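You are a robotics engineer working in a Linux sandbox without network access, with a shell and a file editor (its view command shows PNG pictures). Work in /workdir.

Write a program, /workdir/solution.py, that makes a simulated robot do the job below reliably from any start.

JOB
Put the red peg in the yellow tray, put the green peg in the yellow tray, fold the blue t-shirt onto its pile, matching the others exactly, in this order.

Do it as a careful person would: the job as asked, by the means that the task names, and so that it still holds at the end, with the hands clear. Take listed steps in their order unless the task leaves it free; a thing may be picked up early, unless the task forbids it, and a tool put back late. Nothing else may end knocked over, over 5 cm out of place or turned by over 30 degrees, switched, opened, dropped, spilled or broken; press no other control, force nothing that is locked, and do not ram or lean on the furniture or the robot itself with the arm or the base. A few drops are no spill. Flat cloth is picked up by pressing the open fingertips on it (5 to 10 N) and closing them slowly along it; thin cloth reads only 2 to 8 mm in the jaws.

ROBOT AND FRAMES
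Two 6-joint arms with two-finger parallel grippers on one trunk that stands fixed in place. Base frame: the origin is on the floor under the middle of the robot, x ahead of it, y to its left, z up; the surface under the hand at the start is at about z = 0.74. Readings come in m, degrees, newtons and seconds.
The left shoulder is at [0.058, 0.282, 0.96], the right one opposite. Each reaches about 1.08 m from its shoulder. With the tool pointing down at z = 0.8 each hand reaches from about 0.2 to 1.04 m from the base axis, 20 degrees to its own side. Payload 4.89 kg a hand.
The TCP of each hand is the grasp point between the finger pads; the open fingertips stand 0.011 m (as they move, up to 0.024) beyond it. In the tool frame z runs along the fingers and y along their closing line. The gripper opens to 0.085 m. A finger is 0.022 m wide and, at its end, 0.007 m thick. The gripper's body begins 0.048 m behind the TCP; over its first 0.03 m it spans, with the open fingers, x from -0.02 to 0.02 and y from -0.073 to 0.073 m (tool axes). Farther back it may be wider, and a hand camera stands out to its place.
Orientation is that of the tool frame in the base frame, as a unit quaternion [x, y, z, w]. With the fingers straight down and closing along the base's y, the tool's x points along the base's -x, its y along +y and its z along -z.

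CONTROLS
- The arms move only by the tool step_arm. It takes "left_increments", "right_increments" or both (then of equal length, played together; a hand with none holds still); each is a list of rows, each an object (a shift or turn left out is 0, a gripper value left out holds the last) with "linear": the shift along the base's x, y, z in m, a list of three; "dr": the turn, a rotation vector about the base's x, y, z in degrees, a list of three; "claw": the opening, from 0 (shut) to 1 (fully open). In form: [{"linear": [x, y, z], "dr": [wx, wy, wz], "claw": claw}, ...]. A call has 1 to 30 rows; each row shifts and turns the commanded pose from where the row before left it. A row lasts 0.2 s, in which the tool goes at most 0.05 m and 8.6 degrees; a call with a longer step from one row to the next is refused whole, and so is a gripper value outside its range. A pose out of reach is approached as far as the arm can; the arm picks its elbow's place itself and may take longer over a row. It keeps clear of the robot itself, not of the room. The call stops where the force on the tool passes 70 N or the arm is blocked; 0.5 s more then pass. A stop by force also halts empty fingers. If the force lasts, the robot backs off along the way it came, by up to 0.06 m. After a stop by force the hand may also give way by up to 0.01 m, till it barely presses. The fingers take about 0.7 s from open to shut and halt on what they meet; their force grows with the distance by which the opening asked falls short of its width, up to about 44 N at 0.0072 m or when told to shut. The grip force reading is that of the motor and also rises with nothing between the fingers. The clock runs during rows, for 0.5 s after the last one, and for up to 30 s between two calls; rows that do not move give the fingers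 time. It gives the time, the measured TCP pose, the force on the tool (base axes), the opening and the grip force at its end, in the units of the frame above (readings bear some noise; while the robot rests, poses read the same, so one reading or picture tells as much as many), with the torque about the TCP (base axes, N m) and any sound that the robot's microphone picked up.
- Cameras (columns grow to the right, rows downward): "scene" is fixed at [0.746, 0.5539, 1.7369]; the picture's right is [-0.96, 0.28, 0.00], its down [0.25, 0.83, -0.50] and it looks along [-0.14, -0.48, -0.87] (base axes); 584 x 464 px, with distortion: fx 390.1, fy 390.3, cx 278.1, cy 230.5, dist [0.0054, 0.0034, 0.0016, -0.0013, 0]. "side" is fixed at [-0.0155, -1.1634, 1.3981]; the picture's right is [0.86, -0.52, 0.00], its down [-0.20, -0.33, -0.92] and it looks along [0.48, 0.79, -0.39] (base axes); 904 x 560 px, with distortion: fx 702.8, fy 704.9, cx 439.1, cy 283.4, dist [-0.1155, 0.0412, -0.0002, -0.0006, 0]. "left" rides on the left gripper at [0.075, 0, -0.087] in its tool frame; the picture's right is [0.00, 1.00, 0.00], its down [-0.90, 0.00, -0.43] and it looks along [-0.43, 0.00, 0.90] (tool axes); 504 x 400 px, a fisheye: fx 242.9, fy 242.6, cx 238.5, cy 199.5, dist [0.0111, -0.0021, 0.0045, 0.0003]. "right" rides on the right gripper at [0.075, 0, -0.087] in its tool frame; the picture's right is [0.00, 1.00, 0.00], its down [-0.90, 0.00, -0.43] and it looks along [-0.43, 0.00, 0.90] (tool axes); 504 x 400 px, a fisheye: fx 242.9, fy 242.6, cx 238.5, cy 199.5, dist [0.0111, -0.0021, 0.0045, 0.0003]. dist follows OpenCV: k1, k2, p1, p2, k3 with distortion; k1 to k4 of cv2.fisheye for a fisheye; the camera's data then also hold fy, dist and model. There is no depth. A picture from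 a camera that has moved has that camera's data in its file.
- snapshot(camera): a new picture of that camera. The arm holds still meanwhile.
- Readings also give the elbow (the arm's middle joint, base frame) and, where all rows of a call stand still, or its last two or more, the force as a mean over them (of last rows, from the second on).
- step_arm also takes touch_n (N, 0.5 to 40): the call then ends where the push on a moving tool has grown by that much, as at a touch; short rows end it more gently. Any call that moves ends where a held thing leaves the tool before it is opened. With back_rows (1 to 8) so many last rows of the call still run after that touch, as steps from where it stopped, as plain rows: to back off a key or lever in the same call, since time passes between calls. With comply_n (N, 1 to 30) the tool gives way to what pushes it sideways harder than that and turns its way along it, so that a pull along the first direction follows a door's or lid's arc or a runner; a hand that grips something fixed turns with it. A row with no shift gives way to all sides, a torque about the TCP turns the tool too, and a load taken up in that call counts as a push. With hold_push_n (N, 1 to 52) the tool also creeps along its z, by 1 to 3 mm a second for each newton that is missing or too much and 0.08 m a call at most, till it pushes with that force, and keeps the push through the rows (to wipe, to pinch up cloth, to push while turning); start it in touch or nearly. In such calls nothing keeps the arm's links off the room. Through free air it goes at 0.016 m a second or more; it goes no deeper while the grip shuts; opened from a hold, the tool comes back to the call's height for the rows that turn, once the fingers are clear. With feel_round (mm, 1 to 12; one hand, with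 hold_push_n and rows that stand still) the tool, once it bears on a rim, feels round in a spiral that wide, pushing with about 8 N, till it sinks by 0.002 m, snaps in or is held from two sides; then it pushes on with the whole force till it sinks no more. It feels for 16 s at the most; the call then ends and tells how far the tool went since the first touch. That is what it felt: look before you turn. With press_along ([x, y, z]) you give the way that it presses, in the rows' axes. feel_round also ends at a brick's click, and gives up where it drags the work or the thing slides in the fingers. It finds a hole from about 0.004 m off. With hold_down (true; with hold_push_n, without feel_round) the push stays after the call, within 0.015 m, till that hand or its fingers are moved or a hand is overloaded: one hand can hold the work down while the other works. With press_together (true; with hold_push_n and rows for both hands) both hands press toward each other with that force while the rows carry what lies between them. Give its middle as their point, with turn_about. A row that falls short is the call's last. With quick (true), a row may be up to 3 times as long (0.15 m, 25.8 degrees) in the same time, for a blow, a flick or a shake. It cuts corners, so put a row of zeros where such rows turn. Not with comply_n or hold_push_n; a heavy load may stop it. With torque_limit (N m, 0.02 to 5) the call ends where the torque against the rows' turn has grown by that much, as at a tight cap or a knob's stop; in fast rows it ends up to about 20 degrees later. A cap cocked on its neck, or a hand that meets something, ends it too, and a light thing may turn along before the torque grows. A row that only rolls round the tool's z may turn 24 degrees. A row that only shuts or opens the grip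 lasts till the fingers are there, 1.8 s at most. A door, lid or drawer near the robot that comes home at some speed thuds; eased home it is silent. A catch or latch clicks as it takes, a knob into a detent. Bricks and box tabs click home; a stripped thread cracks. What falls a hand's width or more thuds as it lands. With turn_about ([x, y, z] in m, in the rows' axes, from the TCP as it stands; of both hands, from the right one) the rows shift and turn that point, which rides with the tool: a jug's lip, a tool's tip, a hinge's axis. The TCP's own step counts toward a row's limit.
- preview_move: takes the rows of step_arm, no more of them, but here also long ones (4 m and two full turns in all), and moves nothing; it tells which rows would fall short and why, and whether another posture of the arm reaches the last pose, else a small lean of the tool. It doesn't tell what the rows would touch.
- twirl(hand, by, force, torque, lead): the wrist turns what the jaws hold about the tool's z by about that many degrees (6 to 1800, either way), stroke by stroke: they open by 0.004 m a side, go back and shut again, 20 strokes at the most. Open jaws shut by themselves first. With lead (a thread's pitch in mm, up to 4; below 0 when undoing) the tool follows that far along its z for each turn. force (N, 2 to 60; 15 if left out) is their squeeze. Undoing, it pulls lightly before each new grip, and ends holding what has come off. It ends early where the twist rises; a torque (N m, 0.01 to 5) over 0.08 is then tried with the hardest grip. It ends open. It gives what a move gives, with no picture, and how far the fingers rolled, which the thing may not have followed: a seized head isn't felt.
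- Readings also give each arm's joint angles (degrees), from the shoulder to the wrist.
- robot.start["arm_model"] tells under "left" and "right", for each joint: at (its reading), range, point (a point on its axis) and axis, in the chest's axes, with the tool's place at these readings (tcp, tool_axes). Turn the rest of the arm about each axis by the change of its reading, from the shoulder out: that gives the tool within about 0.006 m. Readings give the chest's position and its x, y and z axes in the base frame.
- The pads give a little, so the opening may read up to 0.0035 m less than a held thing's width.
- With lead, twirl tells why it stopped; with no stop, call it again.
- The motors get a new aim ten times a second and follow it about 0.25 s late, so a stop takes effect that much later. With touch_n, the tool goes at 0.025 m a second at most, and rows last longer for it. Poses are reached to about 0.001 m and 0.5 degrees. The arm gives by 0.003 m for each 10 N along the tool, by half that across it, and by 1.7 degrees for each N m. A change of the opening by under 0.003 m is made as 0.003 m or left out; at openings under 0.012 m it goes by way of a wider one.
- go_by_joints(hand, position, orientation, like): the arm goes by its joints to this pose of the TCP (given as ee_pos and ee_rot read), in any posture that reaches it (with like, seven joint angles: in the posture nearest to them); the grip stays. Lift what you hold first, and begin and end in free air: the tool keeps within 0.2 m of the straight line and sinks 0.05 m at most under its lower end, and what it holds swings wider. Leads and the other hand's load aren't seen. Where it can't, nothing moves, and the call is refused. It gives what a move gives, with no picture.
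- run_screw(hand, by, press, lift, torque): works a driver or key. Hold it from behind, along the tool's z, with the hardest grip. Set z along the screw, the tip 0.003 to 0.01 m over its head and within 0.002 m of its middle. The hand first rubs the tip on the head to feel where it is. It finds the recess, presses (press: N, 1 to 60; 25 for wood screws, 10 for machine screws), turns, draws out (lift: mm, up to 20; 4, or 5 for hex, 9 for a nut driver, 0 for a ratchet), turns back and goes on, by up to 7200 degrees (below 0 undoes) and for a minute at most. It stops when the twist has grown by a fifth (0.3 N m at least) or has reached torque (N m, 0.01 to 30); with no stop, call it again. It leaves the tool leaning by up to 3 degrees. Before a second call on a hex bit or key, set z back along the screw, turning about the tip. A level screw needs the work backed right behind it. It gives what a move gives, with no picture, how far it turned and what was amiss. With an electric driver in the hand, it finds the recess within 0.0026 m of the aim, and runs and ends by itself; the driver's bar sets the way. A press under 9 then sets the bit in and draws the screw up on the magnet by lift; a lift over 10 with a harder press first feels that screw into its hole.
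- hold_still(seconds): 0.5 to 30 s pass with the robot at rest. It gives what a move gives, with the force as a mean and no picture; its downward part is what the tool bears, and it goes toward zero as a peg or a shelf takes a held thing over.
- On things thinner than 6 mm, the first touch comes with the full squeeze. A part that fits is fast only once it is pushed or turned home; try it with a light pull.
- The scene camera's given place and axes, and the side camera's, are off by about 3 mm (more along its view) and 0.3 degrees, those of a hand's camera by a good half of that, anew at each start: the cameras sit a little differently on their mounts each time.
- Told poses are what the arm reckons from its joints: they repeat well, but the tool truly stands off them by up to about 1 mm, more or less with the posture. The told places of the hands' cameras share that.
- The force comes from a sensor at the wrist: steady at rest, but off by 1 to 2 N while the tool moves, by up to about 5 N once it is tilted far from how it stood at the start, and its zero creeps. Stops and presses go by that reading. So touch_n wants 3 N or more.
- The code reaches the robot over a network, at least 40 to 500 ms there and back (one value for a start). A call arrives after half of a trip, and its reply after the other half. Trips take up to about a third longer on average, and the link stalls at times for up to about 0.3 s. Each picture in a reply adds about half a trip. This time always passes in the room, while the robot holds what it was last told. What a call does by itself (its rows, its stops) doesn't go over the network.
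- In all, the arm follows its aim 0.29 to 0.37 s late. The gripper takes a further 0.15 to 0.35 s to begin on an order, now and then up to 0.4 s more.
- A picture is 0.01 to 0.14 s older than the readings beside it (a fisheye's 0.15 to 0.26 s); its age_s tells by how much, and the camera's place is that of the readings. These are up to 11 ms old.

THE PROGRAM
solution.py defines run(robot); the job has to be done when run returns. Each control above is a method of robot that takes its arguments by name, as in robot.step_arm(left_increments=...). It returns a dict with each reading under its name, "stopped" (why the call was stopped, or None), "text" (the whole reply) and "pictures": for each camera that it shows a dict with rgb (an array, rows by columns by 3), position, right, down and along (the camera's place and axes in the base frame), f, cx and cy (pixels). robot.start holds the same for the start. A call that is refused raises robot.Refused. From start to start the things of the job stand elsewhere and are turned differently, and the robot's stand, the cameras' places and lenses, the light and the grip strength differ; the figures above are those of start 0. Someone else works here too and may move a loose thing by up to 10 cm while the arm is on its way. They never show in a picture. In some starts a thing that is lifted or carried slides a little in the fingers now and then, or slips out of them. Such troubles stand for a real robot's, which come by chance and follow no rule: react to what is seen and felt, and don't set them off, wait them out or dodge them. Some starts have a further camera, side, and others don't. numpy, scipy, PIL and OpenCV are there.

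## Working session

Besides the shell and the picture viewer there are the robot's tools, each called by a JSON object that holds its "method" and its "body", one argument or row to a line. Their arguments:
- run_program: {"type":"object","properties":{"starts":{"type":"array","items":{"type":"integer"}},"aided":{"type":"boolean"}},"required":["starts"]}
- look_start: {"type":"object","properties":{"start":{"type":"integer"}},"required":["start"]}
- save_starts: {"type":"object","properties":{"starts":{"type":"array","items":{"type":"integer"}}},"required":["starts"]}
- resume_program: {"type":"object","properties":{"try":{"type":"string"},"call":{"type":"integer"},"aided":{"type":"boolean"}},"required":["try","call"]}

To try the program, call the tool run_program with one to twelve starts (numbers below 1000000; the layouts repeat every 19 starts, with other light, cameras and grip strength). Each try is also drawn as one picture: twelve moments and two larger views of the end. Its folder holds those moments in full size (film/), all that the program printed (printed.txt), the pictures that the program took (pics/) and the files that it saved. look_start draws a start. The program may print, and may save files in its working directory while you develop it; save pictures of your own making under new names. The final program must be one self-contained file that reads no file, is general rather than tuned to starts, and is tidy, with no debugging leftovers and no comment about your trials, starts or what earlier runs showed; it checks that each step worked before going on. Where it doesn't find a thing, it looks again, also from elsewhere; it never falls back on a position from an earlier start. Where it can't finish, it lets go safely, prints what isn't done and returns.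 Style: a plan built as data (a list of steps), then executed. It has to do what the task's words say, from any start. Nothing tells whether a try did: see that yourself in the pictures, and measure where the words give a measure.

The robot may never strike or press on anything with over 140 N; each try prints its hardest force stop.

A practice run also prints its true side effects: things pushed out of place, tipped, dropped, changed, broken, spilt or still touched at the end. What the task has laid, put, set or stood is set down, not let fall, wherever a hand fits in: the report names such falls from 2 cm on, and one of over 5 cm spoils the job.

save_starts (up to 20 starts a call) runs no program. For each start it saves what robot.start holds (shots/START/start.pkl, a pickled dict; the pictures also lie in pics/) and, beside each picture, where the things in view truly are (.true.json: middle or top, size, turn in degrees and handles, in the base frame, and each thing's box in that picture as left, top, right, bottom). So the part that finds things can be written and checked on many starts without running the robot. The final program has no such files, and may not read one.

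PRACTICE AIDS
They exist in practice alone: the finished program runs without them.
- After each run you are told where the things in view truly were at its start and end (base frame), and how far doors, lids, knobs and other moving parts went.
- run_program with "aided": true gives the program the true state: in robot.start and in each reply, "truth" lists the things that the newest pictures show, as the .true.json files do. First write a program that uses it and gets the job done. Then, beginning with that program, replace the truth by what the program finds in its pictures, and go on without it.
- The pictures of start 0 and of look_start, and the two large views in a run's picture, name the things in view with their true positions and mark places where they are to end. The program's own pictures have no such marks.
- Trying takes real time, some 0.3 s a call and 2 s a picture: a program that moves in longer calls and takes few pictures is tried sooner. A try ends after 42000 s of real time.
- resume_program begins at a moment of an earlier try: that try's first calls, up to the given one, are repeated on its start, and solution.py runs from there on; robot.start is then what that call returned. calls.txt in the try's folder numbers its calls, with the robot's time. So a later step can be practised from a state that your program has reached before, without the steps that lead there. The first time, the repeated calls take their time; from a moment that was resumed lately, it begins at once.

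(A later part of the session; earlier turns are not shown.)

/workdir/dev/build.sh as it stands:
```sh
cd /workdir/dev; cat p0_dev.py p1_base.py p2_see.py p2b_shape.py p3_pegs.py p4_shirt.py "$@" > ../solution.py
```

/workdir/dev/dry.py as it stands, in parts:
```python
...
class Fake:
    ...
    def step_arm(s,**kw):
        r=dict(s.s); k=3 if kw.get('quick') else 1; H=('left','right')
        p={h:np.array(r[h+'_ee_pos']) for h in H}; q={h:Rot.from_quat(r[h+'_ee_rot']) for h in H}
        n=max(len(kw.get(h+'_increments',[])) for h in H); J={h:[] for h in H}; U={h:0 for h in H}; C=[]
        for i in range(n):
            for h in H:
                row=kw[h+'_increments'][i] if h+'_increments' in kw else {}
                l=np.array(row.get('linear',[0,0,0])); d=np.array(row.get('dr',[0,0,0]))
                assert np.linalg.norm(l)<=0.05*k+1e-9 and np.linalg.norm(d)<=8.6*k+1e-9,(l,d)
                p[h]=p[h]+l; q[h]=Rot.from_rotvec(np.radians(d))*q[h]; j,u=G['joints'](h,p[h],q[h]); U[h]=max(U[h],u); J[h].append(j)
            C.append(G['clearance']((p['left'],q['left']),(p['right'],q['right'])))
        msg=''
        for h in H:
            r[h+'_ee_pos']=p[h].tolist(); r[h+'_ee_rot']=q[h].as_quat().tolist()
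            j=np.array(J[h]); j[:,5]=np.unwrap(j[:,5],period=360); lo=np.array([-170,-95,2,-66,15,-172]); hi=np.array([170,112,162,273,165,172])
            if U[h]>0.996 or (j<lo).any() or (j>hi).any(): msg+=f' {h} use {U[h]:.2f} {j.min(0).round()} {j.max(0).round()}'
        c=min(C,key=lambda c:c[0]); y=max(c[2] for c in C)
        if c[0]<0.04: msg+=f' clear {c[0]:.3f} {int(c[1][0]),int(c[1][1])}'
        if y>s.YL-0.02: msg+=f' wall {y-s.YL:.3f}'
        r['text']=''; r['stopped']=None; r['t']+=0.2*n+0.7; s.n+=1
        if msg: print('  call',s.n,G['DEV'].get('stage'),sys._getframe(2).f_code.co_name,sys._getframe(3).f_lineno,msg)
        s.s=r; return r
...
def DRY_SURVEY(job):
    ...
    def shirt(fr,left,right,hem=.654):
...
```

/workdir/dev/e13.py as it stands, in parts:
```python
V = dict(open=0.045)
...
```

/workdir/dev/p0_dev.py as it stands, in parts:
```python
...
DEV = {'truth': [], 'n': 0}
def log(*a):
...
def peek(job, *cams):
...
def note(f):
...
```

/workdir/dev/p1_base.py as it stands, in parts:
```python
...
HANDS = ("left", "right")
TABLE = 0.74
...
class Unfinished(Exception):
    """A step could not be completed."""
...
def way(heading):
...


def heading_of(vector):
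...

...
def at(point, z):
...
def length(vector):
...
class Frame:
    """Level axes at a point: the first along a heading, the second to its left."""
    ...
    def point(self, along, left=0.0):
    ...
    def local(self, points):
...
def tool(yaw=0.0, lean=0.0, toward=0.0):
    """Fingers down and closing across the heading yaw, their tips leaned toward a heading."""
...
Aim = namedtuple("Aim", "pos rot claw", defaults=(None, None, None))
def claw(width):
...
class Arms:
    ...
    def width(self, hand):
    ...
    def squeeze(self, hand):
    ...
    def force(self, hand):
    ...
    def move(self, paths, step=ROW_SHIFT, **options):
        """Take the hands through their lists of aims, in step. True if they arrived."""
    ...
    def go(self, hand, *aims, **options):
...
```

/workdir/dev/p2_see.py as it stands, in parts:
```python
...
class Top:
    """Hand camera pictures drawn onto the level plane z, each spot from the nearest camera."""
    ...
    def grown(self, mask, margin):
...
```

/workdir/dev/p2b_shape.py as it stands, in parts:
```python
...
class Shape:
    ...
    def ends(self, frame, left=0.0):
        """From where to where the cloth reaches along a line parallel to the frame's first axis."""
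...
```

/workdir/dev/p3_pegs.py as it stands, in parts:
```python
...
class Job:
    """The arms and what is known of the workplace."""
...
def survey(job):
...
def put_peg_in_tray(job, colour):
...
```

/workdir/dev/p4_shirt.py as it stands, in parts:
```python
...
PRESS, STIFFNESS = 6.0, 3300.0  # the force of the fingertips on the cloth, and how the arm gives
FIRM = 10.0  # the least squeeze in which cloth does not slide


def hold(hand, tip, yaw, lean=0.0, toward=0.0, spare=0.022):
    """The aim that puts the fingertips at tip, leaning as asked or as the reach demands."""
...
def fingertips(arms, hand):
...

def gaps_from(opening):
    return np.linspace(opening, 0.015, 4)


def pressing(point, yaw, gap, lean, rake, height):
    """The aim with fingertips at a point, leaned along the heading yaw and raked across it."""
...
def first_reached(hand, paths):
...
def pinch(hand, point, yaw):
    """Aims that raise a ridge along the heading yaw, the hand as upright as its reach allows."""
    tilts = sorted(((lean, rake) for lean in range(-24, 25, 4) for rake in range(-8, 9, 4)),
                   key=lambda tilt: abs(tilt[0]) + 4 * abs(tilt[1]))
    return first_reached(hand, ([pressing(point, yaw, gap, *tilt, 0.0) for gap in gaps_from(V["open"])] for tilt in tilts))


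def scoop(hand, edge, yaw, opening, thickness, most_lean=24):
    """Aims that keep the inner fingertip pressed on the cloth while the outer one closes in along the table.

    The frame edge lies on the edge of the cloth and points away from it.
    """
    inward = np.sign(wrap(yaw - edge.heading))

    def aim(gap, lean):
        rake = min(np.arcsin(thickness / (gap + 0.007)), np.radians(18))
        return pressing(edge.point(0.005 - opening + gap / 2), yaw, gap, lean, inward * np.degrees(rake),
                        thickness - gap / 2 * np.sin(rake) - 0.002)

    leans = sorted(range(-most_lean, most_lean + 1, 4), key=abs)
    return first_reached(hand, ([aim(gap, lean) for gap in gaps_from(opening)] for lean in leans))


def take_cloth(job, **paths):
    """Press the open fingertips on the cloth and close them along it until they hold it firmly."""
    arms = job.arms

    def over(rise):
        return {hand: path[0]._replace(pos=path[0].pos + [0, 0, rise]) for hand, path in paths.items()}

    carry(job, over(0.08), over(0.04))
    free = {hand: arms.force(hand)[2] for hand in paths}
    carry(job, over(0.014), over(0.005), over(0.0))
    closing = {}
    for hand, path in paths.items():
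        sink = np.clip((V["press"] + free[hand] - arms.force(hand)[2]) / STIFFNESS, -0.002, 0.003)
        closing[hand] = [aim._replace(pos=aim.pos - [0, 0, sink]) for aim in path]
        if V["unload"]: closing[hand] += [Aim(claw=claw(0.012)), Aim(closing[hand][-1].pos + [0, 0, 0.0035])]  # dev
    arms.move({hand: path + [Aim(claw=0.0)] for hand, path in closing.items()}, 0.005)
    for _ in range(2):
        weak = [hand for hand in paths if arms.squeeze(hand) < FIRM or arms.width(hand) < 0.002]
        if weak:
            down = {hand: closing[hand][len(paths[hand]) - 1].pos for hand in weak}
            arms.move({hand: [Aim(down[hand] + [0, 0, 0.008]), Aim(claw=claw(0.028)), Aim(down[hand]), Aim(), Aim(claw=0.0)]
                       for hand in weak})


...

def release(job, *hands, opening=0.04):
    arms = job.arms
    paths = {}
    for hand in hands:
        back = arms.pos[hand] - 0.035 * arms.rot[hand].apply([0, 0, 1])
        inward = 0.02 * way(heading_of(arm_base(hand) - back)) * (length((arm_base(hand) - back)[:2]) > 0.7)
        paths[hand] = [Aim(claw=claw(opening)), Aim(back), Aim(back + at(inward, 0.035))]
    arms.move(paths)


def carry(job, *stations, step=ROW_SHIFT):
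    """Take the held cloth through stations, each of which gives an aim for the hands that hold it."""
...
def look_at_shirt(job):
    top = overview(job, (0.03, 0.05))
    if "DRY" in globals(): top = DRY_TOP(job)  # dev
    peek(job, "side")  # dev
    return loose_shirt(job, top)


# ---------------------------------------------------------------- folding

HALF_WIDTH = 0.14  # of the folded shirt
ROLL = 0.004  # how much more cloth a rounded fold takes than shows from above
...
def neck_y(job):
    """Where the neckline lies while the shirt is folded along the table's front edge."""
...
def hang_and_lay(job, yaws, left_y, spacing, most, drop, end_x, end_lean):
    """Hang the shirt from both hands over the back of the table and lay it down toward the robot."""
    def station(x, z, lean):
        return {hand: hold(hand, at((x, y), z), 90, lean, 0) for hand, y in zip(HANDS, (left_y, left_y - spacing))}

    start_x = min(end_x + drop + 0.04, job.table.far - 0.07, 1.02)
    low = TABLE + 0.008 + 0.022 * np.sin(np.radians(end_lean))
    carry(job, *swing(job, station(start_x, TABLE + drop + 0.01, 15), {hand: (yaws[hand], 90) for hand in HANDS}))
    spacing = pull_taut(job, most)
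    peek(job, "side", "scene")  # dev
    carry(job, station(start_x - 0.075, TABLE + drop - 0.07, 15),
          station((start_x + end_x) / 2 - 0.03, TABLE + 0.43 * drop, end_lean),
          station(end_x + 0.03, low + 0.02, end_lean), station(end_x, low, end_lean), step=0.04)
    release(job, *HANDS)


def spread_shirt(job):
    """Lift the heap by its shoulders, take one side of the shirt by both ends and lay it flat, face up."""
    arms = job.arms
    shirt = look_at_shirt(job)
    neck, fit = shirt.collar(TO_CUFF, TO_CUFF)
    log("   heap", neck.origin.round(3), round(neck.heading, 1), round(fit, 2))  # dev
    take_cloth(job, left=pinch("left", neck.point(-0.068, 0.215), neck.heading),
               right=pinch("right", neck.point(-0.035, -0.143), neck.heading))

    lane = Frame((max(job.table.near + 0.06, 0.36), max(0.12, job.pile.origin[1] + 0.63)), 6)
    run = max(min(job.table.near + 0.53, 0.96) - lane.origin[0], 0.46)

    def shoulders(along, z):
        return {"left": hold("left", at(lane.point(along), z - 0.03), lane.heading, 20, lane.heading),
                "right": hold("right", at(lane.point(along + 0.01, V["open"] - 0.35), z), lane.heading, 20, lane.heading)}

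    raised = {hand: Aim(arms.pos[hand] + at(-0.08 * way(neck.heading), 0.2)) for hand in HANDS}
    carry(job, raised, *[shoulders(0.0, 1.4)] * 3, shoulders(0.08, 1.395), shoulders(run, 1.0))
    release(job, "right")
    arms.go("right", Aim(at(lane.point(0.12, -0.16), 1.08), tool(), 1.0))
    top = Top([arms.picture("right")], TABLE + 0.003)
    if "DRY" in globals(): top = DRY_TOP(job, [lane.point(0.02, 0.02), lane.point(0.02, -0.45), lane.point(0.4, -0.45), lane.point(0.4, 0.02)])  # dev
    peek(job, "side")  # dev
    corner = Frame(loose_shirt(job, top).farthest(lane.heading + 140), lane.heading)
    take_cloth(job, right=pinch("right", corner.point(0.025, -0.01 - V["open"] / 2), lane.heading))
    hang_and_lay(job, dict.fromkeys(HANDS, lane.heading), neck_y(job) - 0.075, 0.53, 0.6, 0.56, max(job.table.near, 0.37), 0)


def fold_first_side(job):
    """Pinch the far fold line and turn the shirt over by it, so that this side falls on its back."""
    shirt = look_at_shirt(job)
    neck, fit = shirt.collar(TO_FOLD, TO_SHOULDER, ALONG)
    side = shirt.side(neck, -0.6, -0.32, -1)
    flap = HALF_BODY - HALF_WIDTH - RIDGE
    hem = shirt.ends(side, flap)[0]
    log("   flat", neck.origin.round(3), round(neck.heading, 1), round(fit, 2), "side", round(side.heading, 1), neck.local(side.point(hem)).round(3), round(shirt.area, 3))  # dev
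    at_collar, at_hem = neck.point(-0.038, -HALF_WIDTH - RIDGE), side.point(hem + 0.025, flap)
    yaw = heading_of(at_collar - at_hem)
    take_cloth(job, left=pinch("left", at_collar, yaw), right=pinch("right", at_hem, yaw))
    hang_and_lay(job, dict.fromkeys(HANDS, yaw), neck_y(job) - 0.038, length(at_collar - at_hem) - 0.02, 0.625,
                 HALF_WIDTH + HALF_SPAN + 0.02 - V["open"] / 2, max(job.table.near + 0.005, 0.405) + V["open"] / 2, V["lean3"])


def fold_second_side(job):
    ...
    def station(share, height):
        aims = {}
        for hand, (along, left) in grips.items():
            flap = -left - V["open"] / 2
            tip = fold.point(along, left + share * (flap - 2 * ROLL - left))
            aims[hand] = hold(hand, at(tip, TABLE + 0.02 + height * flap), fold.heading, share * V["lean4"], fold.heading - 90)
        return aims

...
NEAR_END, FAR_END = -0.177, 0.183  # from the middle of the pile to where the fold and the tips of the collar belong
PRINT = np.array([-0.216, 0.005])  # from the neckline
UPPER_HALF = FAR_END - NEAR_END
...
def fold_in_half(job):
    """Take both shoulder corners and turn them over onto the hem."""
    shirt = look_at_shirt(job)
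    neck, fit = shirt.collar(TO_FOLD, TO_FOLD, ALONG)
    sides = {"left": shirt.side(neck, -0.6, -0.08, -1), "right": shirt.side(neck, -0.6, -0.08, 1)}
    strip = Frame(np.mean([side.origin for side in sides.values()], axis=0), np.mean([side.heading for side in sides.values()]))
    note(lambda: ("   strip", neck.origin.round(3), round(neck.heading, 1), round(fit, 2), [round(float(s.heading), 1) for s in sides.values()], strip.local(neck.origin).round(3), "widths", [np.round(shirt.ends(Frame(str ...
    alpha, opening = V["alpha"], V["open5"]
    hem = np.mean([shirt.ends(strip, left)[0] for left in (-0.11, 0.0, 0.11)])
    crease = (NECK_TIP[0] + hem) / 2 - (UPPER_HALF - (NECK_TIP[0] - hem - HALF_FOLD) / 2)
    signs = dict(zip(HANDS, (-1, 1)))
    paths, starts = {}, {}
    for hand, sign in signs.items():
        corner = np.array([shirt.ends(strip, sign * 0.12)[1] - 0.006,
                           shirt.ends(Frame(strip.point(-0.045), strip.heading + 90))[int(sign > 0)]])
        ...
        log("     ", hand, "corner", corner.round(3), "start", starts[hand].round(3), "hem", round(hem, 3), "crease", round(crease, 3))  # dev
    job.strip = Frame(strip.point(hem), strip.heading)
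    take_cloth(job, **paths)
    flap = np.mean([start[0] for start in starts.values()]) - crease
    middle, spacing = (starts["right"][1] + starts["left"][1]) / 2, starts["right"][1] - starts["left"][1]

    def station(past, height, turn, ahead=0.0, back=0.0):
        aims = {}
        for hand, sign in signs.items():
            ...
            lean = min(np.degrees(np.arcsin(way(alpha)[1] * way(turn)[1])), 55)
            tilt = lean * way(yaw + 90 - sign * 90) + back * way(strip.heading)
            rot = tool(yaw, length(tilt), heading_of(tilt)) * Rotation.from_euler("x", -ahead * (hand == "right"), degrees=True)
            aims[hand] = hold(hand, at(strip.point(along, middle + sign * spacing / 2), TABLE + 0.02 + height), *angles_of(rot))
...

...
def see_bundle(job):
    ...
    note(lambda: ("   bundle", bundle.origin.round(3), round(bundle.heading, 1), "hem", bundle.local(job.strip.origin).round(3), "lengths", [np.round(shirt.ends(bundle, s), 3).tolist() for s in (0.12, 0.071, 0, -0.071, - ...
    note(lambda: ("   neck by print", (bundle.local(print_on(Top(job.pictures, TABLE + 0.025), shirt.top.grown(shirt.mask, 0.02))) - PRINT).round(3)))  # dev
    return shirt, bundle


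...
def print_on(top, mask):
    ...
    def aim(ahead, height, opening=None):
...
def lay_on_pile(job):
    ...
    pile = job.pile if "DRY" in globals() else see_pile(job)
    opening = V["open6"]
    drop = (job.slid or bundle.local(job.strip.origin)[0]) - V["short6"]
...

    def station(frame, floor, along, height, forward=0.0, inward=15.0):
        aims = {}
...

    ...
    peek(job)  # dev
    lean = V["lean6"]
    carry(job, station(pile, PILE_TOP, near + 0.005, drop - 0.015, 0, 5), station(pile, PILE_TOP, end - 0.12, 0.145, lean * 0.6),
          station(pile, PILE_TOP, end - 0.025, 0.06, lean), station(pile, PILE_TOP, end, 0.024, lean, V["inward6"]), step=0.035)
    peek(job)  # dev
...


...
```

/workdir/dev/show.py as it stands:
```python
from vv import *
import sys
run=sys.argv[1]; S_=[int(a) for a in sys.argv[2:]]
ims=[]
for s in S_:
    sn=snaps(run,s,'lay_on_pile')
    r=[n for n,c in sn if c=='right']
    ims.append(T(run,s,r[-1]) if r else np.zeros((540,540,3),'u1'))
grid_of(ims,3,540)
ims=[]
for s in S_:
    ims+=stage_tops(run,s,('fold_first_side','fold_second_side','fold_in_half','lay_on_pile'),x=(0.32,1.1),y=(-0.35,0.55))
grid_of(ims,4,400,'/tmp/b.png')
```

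```bash
cd /workdir/dev; cp p4_shirt.py p4_shirt_018.txt
python3 - <<'P'
s=open('p4_shirt.py').read()
def rep(a,b,n=1):
    global s
    assert s.count(a)>=1,a
    if n==1: assert s.count(a)==1,(a,s.count(a))
    s=s.replace(a,b)
rep('''FIRM = 10.0  # the least squeeze in which cloth does not slide
''','''FIRM = 10.0  # the least squeeze in which cloth does not slide
PINCH = 0.045  # the opening from which a ridge of cloth is raised
NEARLY_SHUT = 0.015
''')
rep('''def gaps_from(opening):
    return np.linspace(opening, 0.015, 4)


''','')
rep('''[pressing(point, yaw, gap, *tilt, 0.0) for gap in gaps_from(V["open"])] for tilt in tilts''','''[pressing(point, yaw, gap, *tilt, 0.0) for gap in (PINCH, NEARLY_SHUT)] for tilt in tilts''')
rep('''    return first_reached(hand, ([aim(gap, lean) for gap in gaps_from(opening)] for lean in leans))''',
'''    gaps = [*np.arange(opening, 0.028, -0.0125), NEARLY_SHUT]
    return first_reached(hand, ([aim(gap, lean) for gap in gaps] for lean in leans))''')
a=s.index('    closing = {}\n'); b=s.index('def release(')
s=s[:a]+'''    longest = max(map(len, paths.values()))
    for hand, path in paths.items():
        sink = np.clip((PRESS + free[hand] - arms.force(hand)[2]) / STIFFNESS, -0.002, 0.003)
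        path = [aim._replace(pos=aim.pos - [0, 0, sink]) for aim in path[:1] * (longest - len(path)) + path]
        paths[hand] = path[:-1] + [path[-1]._replace(claw=0.0)]
    arms.move({hand: path + [Aim()] * 3 for hand, path in paths.items()}, 0.007)
    for _ in range(2):
        weak = {hand: path[-1].pos for hand, path in paths.items() if arms.squeeze(hand) < FIRM or not holds_cloth(job, hand)}
        if weak:
            arms.move({hand: [Aim(pos + [0, 0, 0.008]), Aim(claw=claw(0.033)), Aim(pos - [0, 0, 0.0007]), Aim(),
                              Aim(pos, claw=0.0)] + [Aim()] * 3 for hand, pos in weak.items()})
    if not all(holds_cloth(job, hand) for hand in paths):
        raise Unfinished("the fingers did not get hold of the shirt")


def holds_cloth(job, hand):
    return 0.0015 < job.arms.width(hand) < 0.025


def pull_taut(job, most):
    """Draw the right hand away from the left until the cloth pulls. Gives the spacing of the fingertips."""
    arms = job.arms

    def span():
        return (fingertips(arms, "right") - fingertips(arms, "left"))[:2]

    away = max(most / length(span()) - 1, 0) * span()
    arms.go("right", Aim(arms.pos["right"] + at(away, 0)), step=0.004, touch_n=3)
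    log("   taut", round(length(span()), 3), "of", round(most, 3))  # dev
    return length(span()) - 0.003


'''+s[b:]
rep('''    spacing = pull_taut(job, most)
    peek(job, "side", "scene")  # dev
    carry(job, station(start_x - 0.075''','''    if most > spacing:
        spacing = pull_taut(job, most)
    peek(job, "scene")  # dev
    carry(job, *[station(start_x, TABLE + drop + 0.01, 15)] * 2, station(start_x - 0.075''')
rep('neck_y(job) - 0.075, 0.53, 0.6, 0.56','neck_y(job) - 0.075, 0.54, 0.6, 0.56')
rep('length(at_collar - at_hem) - 0.02, 0.625,','length(at_collar - at_hem) + 0.033, 0.0,')
s=s.replace('V["open"]','PINCH').replace('V["lean3"]','12').replace('V["lean4"]','15')
rep('alpha, opening = V["alpha"], V["open5"]','alpha, opening = 30, PINCH')
rep('''    peek(job, "side")  # dev
    spacing = pull_taut(job, spacing + V["wider5"]) if V["taut5"] else spacing + V["wider5"]
    peek(job, "side")  # dev
    end, tip = flap + V["over5"], V["tip5"]
    carry(job, station(end - 0.2, 0.25, 110, 10), station(end - 0.095, 0.15, 135, 0, tip / 2),
          station(end - 0.012 + V["back5"], 0.05, 165, 0, tip), station(end, 0.0, 180, 0, tip), step=0.035)
    peek(job, "side", "scene")  # dev''','''    peek(job, "scene")  # dev
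    spacing += 0.012
    end = flap + 0.005
    carry(job, *[station(0.04, flap - 0.04, 100, 20)] * 2, station(end - 0.2, 0.25, 110, 10), station(end - 0.095, 0.15, 135),
          station(end - 0.012, 0.05, 165), station(end, 0.0, 180), step=0.035)
    peek(job, "scene")  # dev''')
rep('def station(past, height, turn, ahead=0.0, back=0.0):','def station(past, height, turn, ahead=0.0):')
rep('''            tilt = lean * way(yaw + 90 - sign * 90) + back * way(strip.heading)
            rot = tool(yaw, length(tilt), heading_of(tilt)) * Rotation''','''            rot = tool(yaw, lean, yaw + 90 - sign * 90) * Rotation''')
rep('''    job.strip = Frame(strip.point(hem), strip.heading)
''','''    job.strip = Frame(strip.point(hem), strip.heading)
    job.hem_sides = shirt.ends(Frame(strip.point(hem + 0.03), strip.heading + 90))
''')
a=s.index('    opening = V["open6"]'); b=s.index('    def station(frame, floor, along')
s=s[:a]+'''    drop = (job.slid or bundle.local(job.strip.origin)[0]) - 0.018
    signs = dict(zip(HANDS, (1, -1)))
    sides = dict(zip(HANDS, shirt.ends(Frame(bundle.point(drop), bundle.heading + 90))[::-1]))
    paths, grips = {}, {}
    for (hand, sign), hem_side in zip(signs.items(), job.hem_sides):
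        overhang = sign * (sides[hand] - bundle.local(job.strip.point(0, hem_side))[1])
        opening = np.clip(0.048 + overhang, 0.055, 0.075)
        paths[hand] = scoop(hand, Frame(bundle.point(drop, sides[hand]), bundle.heading + sign * 90), bundle.heading, opening, 0.008)
        grips[hand] = sides[hand] - sign * (opening - 0.013)
        log("     ", hand, "overhang", round(overhang, 3), "opening", round(opening, 3))  # dev
    take_cloth(job, **paths)
    middle, spacing = (grips["left"] + grips["right"]) / 2, grips["left"] - grips["right"]

'''+s[b:]
rep('''    peek(job, "side")  # dev
    if V["taut6"]: spacing = pull_taut(job, spacing + 0.025)
    middle += V["left6"]
    near = (NEAR_END + FAR_END - min(max(upper, 0.33), 0.375)) / 2
''','''    peek(job, "side")  # dev
    spacing += 0.01
    near = (NEAR_END + FAR_END - np.clip(job.upper, 0.34, 0.385)) / 2
''')
rep('    lean = V["lean6"]\n','    lean = 35\n')
rep('lean, V["inward6"])','lean, 20)')
rep('''    note(lambda: ("   neck by print", (bundle.local(print_on(Top(job.pictures, TABLE + 0.025), shirt.top.grown(shirt.mask, 0.02))) - PRINT).round(3)))  # dev
''','''    mark = print_on(Top(job.pictures, TABLE + 0.025), shirt.top.grown(shirt.mask, 0.02))
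    job.upper = UPPER_HALF if mark is None else (bundle.local(mark) - PRINT)[0] + 0.012
    note(lambda: ("   neck by print", (bundle.local(mark) - PRINT).round(3)))  # dev
''')
open('p4_shirt.py','w').write(s)
P
grep -n 'V\[' p4_shirt.py
cat > e14.py <<'E'
def run(robot):
    job = Job(robot)
    try:
        if 'DRY' in globals(): DRY_SURVEY(job)
        else:
            survey(job)
            for c in ('red', 'green'): put_peg_in_tray(job, c)
    except Unfinished as e:
        print('pegs:', e)
    try:
        for stage in (spread_shirt, fold_first_side, fold_second_side, fold_in_half, slide_bundle, bring_pile_near, lay_on_pile, put_pile_back):
            log('STAGE', stage.__name__); DEV['stage'] = stage.__name__; stage(job)
    except Exception as e:
        import traceback; log(traceback.format_exc()); print(repr(e))
        if 'DRY' in globals(): raise
        peek(job)
E
sed -i "s/r\['text'\]=''; r\['stopped'\]=None;/r['text']=''; r['stopped']=None; r.update(left_grip_width=.004,right_grip_width=.004,left_finger_force=30,right_finger_force=30);/" dry.py
cd ..; sh dev/build.sh e14.py; for n in 0 4 -4; do echo NOISE $n; NOISE=$n python3 dev/dry.py 0 1 2 4 6 10 13 14 16 18 2>&1 | cut -c1-200; done
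```

```text
NOISE 0
start 0
  t 125.3
start 1
  call 50 fold_in_half carry 731  clear 0.038 (1, 5)
  call 70 lay_on_pile carry 1084  clear 0.035 (8, 1)
  t 124.7
start 2
  call 50 fold_in_half carry 731  clear 0.033 (3, 6)
  t 125.7
start 4
  t 125.3
start 6
  t 124.9
start 10
  call 50 fold_in_half carry 731  clear 0.038 (1, 5)
  t 125.1
start 13
  call 50 fold_in_half carry 731  clear 0.033 (3, 6)
  call 52 fold_in_half take_cloth 940  wall -0.015
  t 143.7
start 14
  call 52 fold_in_half take_cloth 940  wall -0.011
  t 155.5
start 16
  t 143.7
start 18
  call 50 fold_in_half carry 731  clear 0.040 (3, 6)
  call 70 lay_on_pile carry 1084  clear 0.029 (8, 1)
  t 124.3
NOISE 4
start 0
  call 50 fold_in_half carry 731  clear 0.036 (3, 6)
  t 125.7
start 1
  call 70 lay_on_pile carry 1084  clear 0.035 (8, 1)
  t 125.1
start 2
  t 126.1
start 4
  call 50 fold_in_half carry 731  clear 0.039 (3, 6)
  t 136.0
start 6
  call 50 fold_in_half carry 731  clear 0.039 (3, 6)
  t 135.6
start 10
  t 125.5
start 13
  call 50 fold_in_half carry 731  wall -0.017
  call 51 fold_in_half carry 733  wall -0.017
  call 52 fold_in_half take_cloth 940  wall -0.007
  t 144.1
start 14
  call 50 fold_in_half carry 731  wall -0.013
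  call 51 fold_in_half carry 733  wall -0.013
  call 52 fold_in_half take_cloth 940  wall -0.003
  call 53 fold_in_half carry 954  wall -0.018
  t 156.1
start 16
  call 50 fold_in_half carry 731  clear 0.039 (3, 6)
  t 155.3
start 18
  call 70 lay_on_pile carry 1084  clear 0.030 (8, 1)
  t 124.7
NOISE -4
start 0
  t 125.3
start 1
  call 50 fold_in_half carry 731  clear 0.031 (1, 5)
  call 70 lay_on_pile carry 1084  clear 0.035 (8, 1)
  t 124.9
start 2
  call 50 fold_in_half carry 731  clear 0.024 (3, 6)
  t 125.7
start 4
  call 50 fold_in_half carry 731  clear 0.033 (3, 6)
  t 125.3
start 6
  call 50 fold_in_half carry 731  clear 0.033 (3, 6)
  t 124.9
start 10
  call 50 fold_in_half carry 731  clear 0.031 (1, 5)
  t 125.3
start 13
  call 50 fold_in_half carry 731  clear 0.024 (3, 6)
  t 143.7
start 14
  call 52 fold_in_half take_cloth 940  wall -0.019
  t 144.1
start 16
  call 50 fold_in_half carry 731  clear 0.033 (3, 6)
  t 143.7
start 18
  call 50 fold_in_half carry 731  clear 0.040 (1, 5)
  call 70 lay_on_pile carry 1084  clear 0.030 (8, 1)
  t 124.3
```

{"method": "run_program", "body": {
  "starts": [32,20,23,25,21,37]
}}

```text
start 32: the program ran to its end; ended at 269 s after 140 calls; force stops 0; side effects: none; picture: runs/020_start32/film.png
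truly, at the start (base frame, m): red peg middle [0.645, 0.343, 0.748], turned 84.0 degrees; peg tray top [0.83, -0.59, 0.744], turned -90.0 degrees; green peg middle [0.756, 0.233, 0.748], turned 161.0 degrees; blue t-shirt middle [0.54, -0.15, 0.749], its own corners (two of the hem, then the upper outer ends) [[0.564, -0.174, 0.767], [0.531, -0.054, 0.75], [0.585, -0.259, 0.771], [0.577, 0.171, 0.741]], the middle of its top edge [0.696, -0.195, 0.742], 44% lying open; folded blue t-shirt middle [0.572, -0.586, 0.769], turned -89.0 degrees; folded blue t-shirt middle [0.59, -0.593, 0.749], turned -91.0 degrees
truly, at the end (base frame, m): red peg middle [0.825, -0.613, 0.752], turned -1.0 degrees; peg tray top [0.83, -0.59, 0.744], turned -90.0 degrees; green peg middle [0.827, -0.567, 0.752], turned -178.0 degrees; blue t-shirt middle [0.544, -0.59, 0.793], its own corners (two of the hem, then the upper outer ends) [[0.67, -0.528, 0.786], [0.661, -0.629, 0.795], [0.604, -0.713, 0.797], [0.577, -0.449, 0.788]], the middle of its top edge [0.727, -0.581, 0.781], 28% lying open; folded blue t-shirt middle [0.567, -0.583, 0.769], turned -89.0 degrees; folded blue t-shirt middle [0.585, -0.584, 0.749], turned -91.0 degrees; yellow tray middle [0.83, -0.59, 0.755], turned -90.0 degrees

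start 20: the program ran to its end; ended at 340 s after 155 calls; force stops 0; side effects: none; picture: runs/020_start20/film.png
truly, at the start (base frame, m): red peg middle [0.635, 0.483, 0.748], turned 136.0 degrees; peg tray top [0.73, -0.39, 0.744], turned -90.0 degrees; green peg middle [0.414, 0.593, 0.748], turned 102.0 degrees; blue t-shirt middle [0.478, 0.073, 0.749], its own corners (two of the hem, then the upper outer ends) [[0.502, 0.048, 0.767], [0.474, 0.169, 0.75], [0.518, -0.038, 0.771], [0.531, 0.392, 0.741]], the middle of its top edge [0.633, 0.021, 0.742], 44% lying open; folded blue t-shirt middle [0.471, -0.409, 0.769], turned -87.0 degrees; folded blue t-shirt middle [0.488, -0.413, 0.749], turned -89.0 degrees; yellow tray middle [0.73, -0.39, 0.755], turned -90.0 degrees
truly, at the end (base frame, m): red peg middle [0.729, -0.417, 0.752], turned 179.0 degrees; peg tray top [0.73, -0.39, 0.744], turned -90.0 degrees; green peg middle [0.729, -0.368, 0.752], turned -180.0 degrees; blue t-shirt middle [0.45, -0.408, 0.792], its own corners (two of the hem, then the upper outer ends) [[0.556, -0.342, 0.796], [0.566, -0.443, 0.786], [0.527, -0.489, 0.788], [0.496, -0.305, 0.791]], the middle of its top edge [0.637, -0.395, 0.781], 29% lying open; folded blue t-shirt middle [0.471, -0.409, 0.769], turned -87.0 degrees; folded blue t-shirt middle [0.488, -0.413, 0.749], turned -89.0 degrees; yellow tray middle [0.73, -0.39, 0.755], turned -90.0 degrees

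start 23: the program ran to its end; ended at 319 s after 145 calls; force stops 0; side effects: none; picture: runs/020_start23/film.png
truly, at the start (base frame, m): red peg middle [0.721, 0.437, 0.748], turned 94.0 degrees; peg tray top [0.88, -0.49, 0.744], turned -90.0 degrees; green peg middle [0.907, 0.302, 0.748], turned -121.0 degrees; blue t-shirt middle [0.64, -0.028, 0.749], its own corners (two of the hem, then the upper outer ends) [[0.663, -0.054, 0.767], [0.637, 0.068, 0.75], [0.677, -0.141, 0.771], [0.698, 0.289, 0.741]], the middle of its top edge [0.793, -0.084, 0.742], 44% lying open; folded blue t-shirt middle [0.611, -0.525, 0.769], turned -91.0 degrees; folded blue t-shirt middle [0.628, -0.534, 0.749], turned -94.0 degrees; yellow tray middle [0.88, -0.49, 0.755], turned -90.0 degrees
truly, at the end (base frame, m): red peg middle [0.875, -0.513, 0.752], turned 178.0 degrees; peg tray top [0.88, -0.49, 0.744], turned -90.0 degrees; green peg middle [0.873, -0.466, 0.752], turned 179.0 degrees; blue t-shirt middle [0.589, -0.518, 0.793], its own corners (two of the hem, then the upper outer ends) [[0.71, -0.467, 0.792], [0.725, -0.568, 0.785], [0.656, -0.624, 0.79], [0.637, -0.408, 0.795]], the middle of its top edge [0.772, -0.512, 0.781], 27% lying open; folded blue t-shirt middle [0.611, -0.525, 0.769], turned -91.0 degrees; folded blue t-shirt middle [0.628, -0.534, 0.749], turned -94.0 degrees

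start 25: the program ran to its end; ended at 304 s after 140 calls; force stops 0; side effects: none; picture: runs/020_start25/film.png
truly, at the start (base frame, m): red peg middle [0.74, 0.283, 0.748], turned 111.0 degrees; peg tray top [0.88, -0.49, 0.744], turned -90.0 degrees; green peg middle [0.548, 0.339, 0.748], turned 91.0 degrees; blue t-shirt middle [0.641, -0.023, 0.749], its own corners (two of the hem, then the upper outer ends) [[0.661, -0.052, 0.767], [0.652, 0.073, 0.75], [0.662, -0.139, 0.771], [0.735, 0.278, 0.761]], the middle of its top edge [0.786, -0.1, 0.742], 44% lying open; folded blue t-shirt middle [0.612, -0.467, 0.769], turned -92.0 degrees; folded blue t-shirt middle [0.628, -0.479, 0.749], turned -95.0 degrees
truly, at the end (base frame, m): red peg middle [0.88, -0.518, 0.752], turned -178.0 degrees; peg tray top [0.88, -0.49, 0.744], turned -90.0 degrees; green peg middle [0.88, -0.472, 0.752], turned 1.0 degrees; blue t-shirt middle [0.59, -0.474, 0.793], its own corners (two of the hem, then the upper outer ends) [[0.717, -0.391, 0.793], [0.723, -0.539, 0.786], [0.645, -0.614, 0.799], [0.577, -0.338, 0.796]], the middle of its top edge [0.773, -0.464, 0.781], 28% lying open; folded blue t-shirt middle [0.612, -0.467, 0.769], turned -92.0 degrees; folded blue t-shirt middle [0.628, -0.479, 0.749], turned -95.0 degrees

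start 21: the program ran to its end; ended at 254 s after 128 calls; force stops 0; side effects: none; picture: runs/020_start21/film.png
truly, at the start (base frame, m): red peg middle [0.622, 0.29, 0.748], turned -162.0 degrees; peg tray top [0.83, -0.54, 0.744], turned -90.0 degrees; green peg middle [0.883, 0.214, 0.748], turned -105.0 degrees; blue t-shirt middle [0.601, -0.088, 0.749], its own corners (two of the hem, then the upper outer ends) [[0.623, -0.114, 0.767], [0.602, 0.009, 0.75], [0.634, -0.201, 0.771], [0.672, 0.227, 0.741]], the middle of its top edge [0.751, -0.149, 0.742], 43% lying open; folded blue t-shirt middle [0.56, -0.574, 0.769], turned -86.0 degrees; yellow tray middle [0.83, -0.54, 0.755], turned -90.0 degrees; folded blue t-shirt middle [0.576, -0.578, 0.749], turned -89.0 degrees
truly, at the end (base frame, m): red peg middle [0.82, -0.58, 0.752], turned -168.0 degrees; peg tray top [0.83, -0.54, 0.744], turned -90.0 degrees; green peg middle [0.826, -0.52, 0.752], turned 180.0 degrees; blue t-shirt middle [0.536, -0.576, 0.793], its own corners (two of the hem, then the upper outer ends) [[0.647, -0.538, 0.788], [0.662, -0.604, 0.796], [0.603, -0.693, 0.794], [0.582, -0.458, 0.798]], the middle of its top edge [0.708, -0.574, 0.783], 27% lying open; folded blue t-shirt middle [0.56, -0.574, 0.769], turned -86.0 degrees; folded blue t-shirt middle [0.576, -0.578, 0.749], turned -89.0 degrees

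start 37: the program ran to its end; ended at 345 s after 146 calls; force stops 0; side effects: none; picture: runs/020_start37/film.png
truly, at the start (base frame, m): red peg middle [0.535, 0.333, 0.748], turned -24.0 degrees; peg tray top [0.73, -0.44, 0.744], turned -90.0 degrees; green peg middle [0.518, 0.434, 0.748], turned -91.0 degrees; blue t-shirt middle [0.471, -0.007, 0.749], its own corners (two of the hem, then the upper outer ends) [[0.497, -0.03, 0.767], [0.457, 0.088, 0.75], [0.521, -0.114, 0.771], [0.493, 0.315, 0.741]], the middle of its top edge [0.629, -0.045, 0.742], 44% lying open; folded blue t-shirt middle [0.458, -0.471, 0.769], turned -86.0 degrees
truly, at the end (base frame, m): red peg middle [0.727, -0.466, 0.752], turned -2.0 degrees; peg tray top [0.73, -0.44, 0.744], turned -90.0 degrees; green peg middle [0.726, -0.418, 0.752], turned -2.0 degrees; blue t-shirt middle [0.445, -0.475, 0.793], its own corners (two of the hem, then the upper outer ends) [[0.567, -0.374, 0.795], [0.585, -0.525, 0.791], [0.536, -0.586, 0.802], [0.443, -0.33, 0.788]], the middle of its top edge [0.626, -0.469, 0.781], 28% lying open; folded blue t-shirt middle [0.458, -0.471, 0.769], turned -86.0 degrees; folded blue t-shirt middle [0.474, -0.474, 0.749], turned -89.0 degrees
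```

```bash
cd /workdir/dev; python3 show.py 020 32 20 23 25 21 37; cd ..; for s in 32 20 23 25 21 37; do echo == $s; grep -E 'heap|flat|one side|strip|bundle \[|neck by|on pile|pile Box|taut|slide|push|overhang|SHORT|Trace' runs/020_start$s/log.txt | grep -v -E '^[0-9]|STAGE|SHORT 0.00' | cut -c1-300; done; python3 tmp/cl.py 020 32 20 23 25 21 37 | cut -c1-260
```

```text
== 32
   heap [ 0.686 -0.198] -2.7 0.54
   taut 0.594 of 0.6
   flat [0.565 0.387] 87.9 0.94 side 87.0 [-0.654 -0.23 ] 0.305
   one side [0.547 0.393] 89.6 0.93 fold 90.0 [-0.001 -0.137] sleeve [-0.165 -0.177] corner [-0.638 -0.055] 0.261 edge [0.003, 0.001, 0.0, 0.003, 0.001]
   strip [0.567 0.389] 88.3 0.93 [90.0, 89.6] [-0.    -0.009] widths [[-0.13, 0.131], [-0.133, 0.133], [-0.136, 0.133], [-0.137, 0.137], [-0.135, 0.132]]
   slide 0.0
   push 0.02
   bundle [0.555 0.019] -89.6 hem [ 0.285 -0.001] lengths [[0.007, 0.321], [0.001, 0.344], [-0.007, 0.337], [0.0, 0.347], [0.007, 0.319]] widths [[-0.133, 0.136], [-0.137, 0.137], [-0.138, 0.134]]
   neck by print [ 0.35  -0.002]
   pile Box([0.5642, -0.57], 1.1, [0.3495, 0.2765]) -> Box([0.5633, -0.565], 2.5, [0.3524, 0.2765])
      left overhang -0.003 opening 0.055
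      right overhang 0.008 opening 0.056
   on pile Box([0.5633, -0.565], 2.5, [0.3524, 0.2765]) [-0.185 -0.147] [0.174 0.14 ] neck [ 0.166 -0.004]
   on pile Box([0.5633, -0.59], 2.5, [0.3524, 0.2765]) [-0.188 -0.144] [0.169 0.143] neck [ 0.164 -0.002]
== 20
   heap [0.625 0.015] -5.5 0.52
   SHORT 0.011 right joints allow a turn about the tool's z of: [260.0, -90.0]
   taut 0.587 of 0.6
   flat [0.575 0.419] 87.4 0.94 side 85.9 [-0.649 -0.23 ] 0.308
   one side [0.541 0.442] 88.4 0.93 fold 90.0 [-0.004 -0.136] sleeve [-0.167 -0.176] corner [-0.63 -0.07] 0.262 edge [0.001, 0.001, 0.001, 0.001, 0.001]
   strip [0.562 0.437] 87.8 0.95 [89.6, 89.4] [-0.    -0.003] widths [[-0.129, 0.135], [-0.135, 0.134], [-0.134, 0.135], [-0.135, 0.136], [-0.131, 0.135]]
   slide 0.0
   push 0.0
   bundle [0.558 0.067] -91.9 hem [0.284 0.006] lengths [[0.002, 0.326], [0.001, 0.313], [-0.002, 0.32], [0.001, 0.328], [0.005, 0.332]] widths [[-0.14, 0.139], [-0.139, 0.141], [-0.138, 0.136]]
   neck by print [ 0.348 -0.008]
   pile Box([0.4656, -0.4132], 3.3, [0.3523, 0.2795]) -> None
      left overhang 0.002 opening 0.055
      right overhang 0.011 opening 0.059
   on pile Box([0.4656, -0.4132], 3.3, [0.3523, 0.2795]) [-0.185 -0.143] [0.178 0.149] neck [ 0.163 -0.005]
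== 23
   heap [ 0.781 -0.086] -6.3 0.56
   SHORT 0.036 right joints allow a turn about the tool's z of: [260.0, -90.0]
   taut 0.56 of 0.6
   flat [0.593 0.396] 88.6 0.95 side 89.7 [-0.646 -0.244] 0.297
   one side [0.524 0.411] 91.8 0.94 fold 92.6 [-0.002 -0.142] sleeve [-0.172 -0.179] corner [-0.631 -0.088] 0.268 edge [0.0, 0.0, 0.001, -0.002, 0.002]
   strip [0.529 0.404] 93.3 0.93 [92.3, 95.4] [-0.    -0.005] widths [[-0.137, 0.137], [-0.137, 0.138], [-0.134, 0.133], [-0.129, 0.128], [-0.121, 0.126]]
   slide 0.0
   push 0.0
   bundle [0.549 0.035] -86.2 hem [0.286 0.   ] lengths [[0.005, 0.312], [-0.001, 0.334], [-0.003, 0.334], [0.002, 0.351], [0.004, 0.326]] widths [[-0.135, 0.135], [-0.138, 0.14], [-0.137, 0.13]]
   neck by print [ 0.337 -0.003]
   pile Box([0.6006, -0.5255], -1.1, [0.3513, 0.2758]) -> Box([0.601, -0.5258], -1.0, [0.3498, 0.2764])
      left overhang 0.012 opening 0.06
      right overhang 0.013 opening 0.061
   on pile Box([0.601, -0.5258], -1.0, [0.3498, 0.2764]) [-0.184 -0.135] [0.18  0.146] neck [0.161 0.004]
== 25
   heap [ 0.777 -0.113] -15.2 0.5
   taut 0.595 of 0.6
   flat [0.581 0.365] 81.1 0.94 side 81.6 [-0.655 -0.25 ] 0.278
   one side [0.552 0.403] 90.7 0.95 fold 90.5 [ 0.001 -0.146] sleeve [-0.161 -0.183] corner [-0.627 -0.079] 0.269 edge [0.0, 0.001, 0.0, 0.001, 0.0]
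   strip [0.577 0.4  ] 90.4 0.93 [91.3, 89.6] [-0.    -0.018] widths [[-0.134, 0.128], [-0.13, 0.131], [-0.132, 0.132], [-0.135, 0.136], [-0.134, 0.136]]
   slide 0.0
   push 0.0
   bundle [0.564 0.044] -90.0 hem [0.303 0.001] lengths [[0.003, 0.331], [-0.002, 0.357], [-0.005, 0.357], [0.003, 0.357], [0.012, 0.343]] widths [[-0.142, 0.137], [-0.137, 0.137], [-0.137, 0.137]]
   neck by print [0.354 0.   ]
   pile Box([0.6057, -0.4754], -1.3, [0.3517, 0.28]) -> None
      left overhang 0.002 opening 0.055
      right overhang 0.003 opening 0.055
   on pile Box([0.6057, -0.4754], -1.3, [0.3517, 0.28]) [-0.178 -0.158] [0.176 0.141] neck [ 0.163 -0.006]
== 21
   heap [ 0.74  -0.155] -9.1 0.55
   taut 0.6 of 0.6
   flat [0.562 0.387] 89.6 0.94 side 87.8 [-0.657 -0.227] 0.304
   one side [0.547 0.398] 90.3 0.95 fold 89.7 [ 0.002 -0.136] sleeve [-0.156 -0.177] corner [-0.624 -0.076] 0.266 edge [0.006, 0.001, 0.0, 0.004, 0.003]
   strip [0.573 0.39 ] 89.4 0.95 [89.4, 88.5] [ 0.    -0.007] widths [[-0.126, 0.133], [-0.128, 0.128], [-0.131, 0.128], [-0.131, 0.135], [-0.127, 0.13]]
   slide 0.0
   push 0.0
   bundle [0.558 0.019] -92.4 hem [0.281 0.007] lengths [[0.001, 0.274], [-0.002, 0.308], [-0.002, 0.283], [0.001, 0.336], [0.004, 0.315]] widths [[-0.138, 0.134], [-0.135, 0.137], [-0.133, 0.133]]
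   neck by print [ 0.336 -0.002]
   pile Box([0.5492, -0.5808], 3.1, [0.3547, 0.2802]) -> Box([0.5497, -0.5811], 3.1, [0.3555, 0.2808])
      left overhang -0.002 opening 0.055
      right overhang 0.012 opening 0.06
   on pile Box([0.5497, -0.5811], 3.1, [0.3555, 0.2808]) [-0.189 -0.146] [0.17  0.143] neck [0.159 0.001]
== 37
   heap [ 0.623 -0.05 ] -0.4 0.53
   taut 0.597 of 0.6
   flat [0.572 0.381] 87.6 0.94 side 85.2 [-0.657 -0.222] 0.301
   one side [0.55  0.398] 90.8 0.92 fold 90.0 [ 0.002 -0.135] sleeve [-0.156 -0.18 ] corner [-0.629 -0.071] 0.266 edge [0.003, 0.001, 0.001, 0.001, 0.001]
   strip [0.56  0.393] 90.5 0.94 [89.6, 92.5] [0.    0.002] widths [[-0.141, 0.143], [-0.139, 0.14], [-0.138, 0.138], [-0.133, 0.133], [-0.128, 0.129]]
   slide 0.02
   bundle [0.567 0.026] -89.1 hem [0.29  0.003] lengths [[0.002, 0.319], [-0.001, 0.353], [-0.004, 0.34], [0.002, 0.341], [0.009, 0.323]] widths [[-0.143, 0.139], [-0.14, 0.142], [-0.139, 0.133]]
   neck by print [ 0.342 -0.004]
   push 0.0
   bundle [0.565 0.062] -88.4 hem [0.291 0.   ] lengths [[0.002, 0.324], [0.001, 0.358], [-0.003, 0.343], [0.0, 0.357], [0.001, 0.325]] widths [[-0.142, 0.142], [-0.14, 0.142], [-0.14, 0.139]]
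   neck by print [ 0.343 -0.004]
   pile Box([0.4549, -0.4713], 2.7, [0.3519, 0.2753]) -> Box([0.4547, -0.471], 3.1, [0.3525, 0.2754])
      left overhang 0.01 opening 0.058
      right overhang 0.014 opening 0.062
   on pile Box([0.4547, -0.471], 3.1, [0.3525, 0.2754]) [-0.175 -0.153] [0.18  0.145] neck [ 0.167 -0.007]
== 32
   [7,3] 2.3s/5 L7,3.1,31 R7,4.8,8 | [7,7] 4.5s/8 L7,3.1,31 R7,4.1,31 | [-2,4] 2.9s/5 L-2,3.1,31 R7,6.5,4 | [-2,7] 7.9s/8 L-2,3.1,31 R5,4.3,6 | [-2,5] 7.8s/8 L-2,3.1,31 R5,4.3,7 | T3.9s L0.2,-4.7 R-0.8,0.9*
   [4,3] 2.3s/5 L4,3.1,30 R4,3.1,31
   [3,3] 2.8s/5 L6,6.7,4 R4,4.1,11 | [6,4] 4.2s/8 L4,4.1,31 R5,4.1,11
   [4,4] 1.9s/6 L6,4.8,11 R5,5.3,12
   [4,4] 3.0s/7 L6,12.5,29 R8,8.9,18
    wall 4602
== 20
   [7,7] 2.6s/5 L7,5.1,5 R7,3.9,32 | [7,7] 7.9s/8 L7,3.9,5 R7,3.9,32 | [7,7] 8.0s/8 L7,5.1,8 R7,3.9,31 | [-1,6] 1.8s/5 L-1,4.5,6 R6,4.5,7 | [-1,6] 3.4s/8 L-1,4.5,5 R6,3.6,32 | T3.8s L-2.5,-3.2 R-0.2,2.7*
   [4,3] 3.2s/5 L6,4.8,6 R4,5.1,8 | [6,4] 3.9s/8 L6,3.6,32 R5,3.9,32
   [6,4] 3.0s/5 L7,3.6,7 R6,3.6,26 | [7,6] 7.7s/8 L5,4.8,4 R6,3.6,25 | [5,6] 7.8s/8 L5,4.8,5 R6,3.6,25
   [6,6] 3.0s/6 L8,4.8,8 R7,6.9,10 | [8,7] 7.9s/8 L6,5.7,5 R7,6.9,10 | [6,7] 8.1s/8 L7,3.9,32 R6,6.9,8
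   [6,8] 3.1s/7 L8,10.5,29 R9,8.4,18
    wall 5833
== 23
   [6,6] 2.7s/5 L6,4.1,8 R4,5.5,4 | [6,4] 8.0s/8 L6,4.9,6 R4,4.1,31 | [6,4] 8.1s/8 L6,4.1,12 R5,4.1,30 | [0,6] 2.6s/5 L0,4.1,12 R6,3.5,31 | T2.5s L-1.8,-3.6 R-1.4,2.8*
   [4,6] 3.2s/5 L7,7.5,4 R6,4.1,12 | [7,6] 8.1s/8 L6,4.3,10 R6,4.1,12 | [6,6] 8.1s/8 L4,5.2,6 R6,4.1,12
   [3,5] 2.6s/5 L4,3.2,31 R6,4.3,9 | [4,6] 8.1s/8 L4,3.2,30 R6,4.3,8 | [4,6] 8.1s/8 L4,3.2,31 R6,6.1,4
   [3,3] 3.3s/6 L6,4.9,6 R6,3.5,31 | [6,6] 8.1s/8 L6,7.2,9 R6,3.5,31 | [6,6] 5.6s/8 L8,3.5,30 R6,3.5,31
   [6,6] 3.2s/8 L6,12.8,29 R6,7.5,21
    wall 6036
== 25
   [4,7] 2.5s/5 L6,3.5,22 R5,5.1,4 | [6,5] 8.2s/8 L5,3.5,22 R6,4.0,5 | [5,6] 8.1s/8 L5,3.5,22 R6,6.1,2 | [-1,6] 1.9s/5 L-1,3.5,22 R5,4.8,10 | T4.1s L-4.1,-3.1 R-1.1,4.9*
   [4,4] 2.6s/5 L4,3.5,22 R4,4.0,22
   [2,4] 2.0s/5 L4,4.0,8 R6,4.0,12 | [4,6] 8.5s/8 L6,6.1,2 R6,3.5,22 | [6,6] 8.1s/8 L4,5.6,3 R6,3.5,21
   [2,3] 2.9s/6 L5,4.5,21 R6,3.5,22
   [2,4] 3.0s/7 L6,11.5,21 R6,9.9,21
    wall 5274
== 21
   tray_in_place<lay_peg_in_tray<put_peg_in_tray stopped in row 6 (right hand): the held thing left the tool; the commanded pose is now the
   [4,7] 2.4s/5 L5,3.6,8 R6,4.3,7 | [5,6] 7.7s/8 L6,5.6,3 R5,4.0,23 | [6,5] 7.9s/8 L5,4.3,6 R5,4.0,23 | [0,7] 1.9s/5 L-0,4.0,5 R7,5.9,7 | [-0,7] 4.7s/8 L0,4.0,4 R6,3.6,23 | T3.7s L0.6,-2.2 R-2.2,0.9
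   [3,6] 2.8s/5 L5,3.6,23 R7,4.9,14
   [2,6] 2.4s/5 L4,6.5,2 R6,3.6,23 | [4,6] 7.9s/8 L4,5.6,3 R7,3.6,23 | [4,7] 4.7s/8 L4,4.0,23 R6,3.6,23
   [5,6] 2.2s/6 L6,2.9,23 R5,4.3,23
   [4,7] 3.2s/8 L5,11.2,23 R8,8.8,17
    wall 5296
== 37
   [6,6] 2.7s/5 L6,3.1,32 R8,3.6,36 | [-0,7] 2.1s/5 L-1,3.1,31 R7,6.7,4 | [-1,7] 8.2s/8 L-1,3.1,31 R8,6.0,4 | [-1,8] 8.1s/8 L-1,3.1,31 R7,5.5,6 | T4.3s L-2.9,-1.7 R-2.8,5.1*
   [6,4] 2.7s/5 L8,4.1,13 R6,4.1,12
   [6,6] 2.1s/5 L7,3.6,16 R8,6.0,5 | [7,8] 8.2s/8 L6,3.1,36 R5,5.5,4 | [6,5] 7.9s/8 L7,3.1,36 R6,5.3,8
   [7,4] 2.8s/6 L9,3.6,36 R6,4.3,36
   [10,5] 3.4s/8 L10,10.3,33 R10,10.3,36
    wall 5330
```

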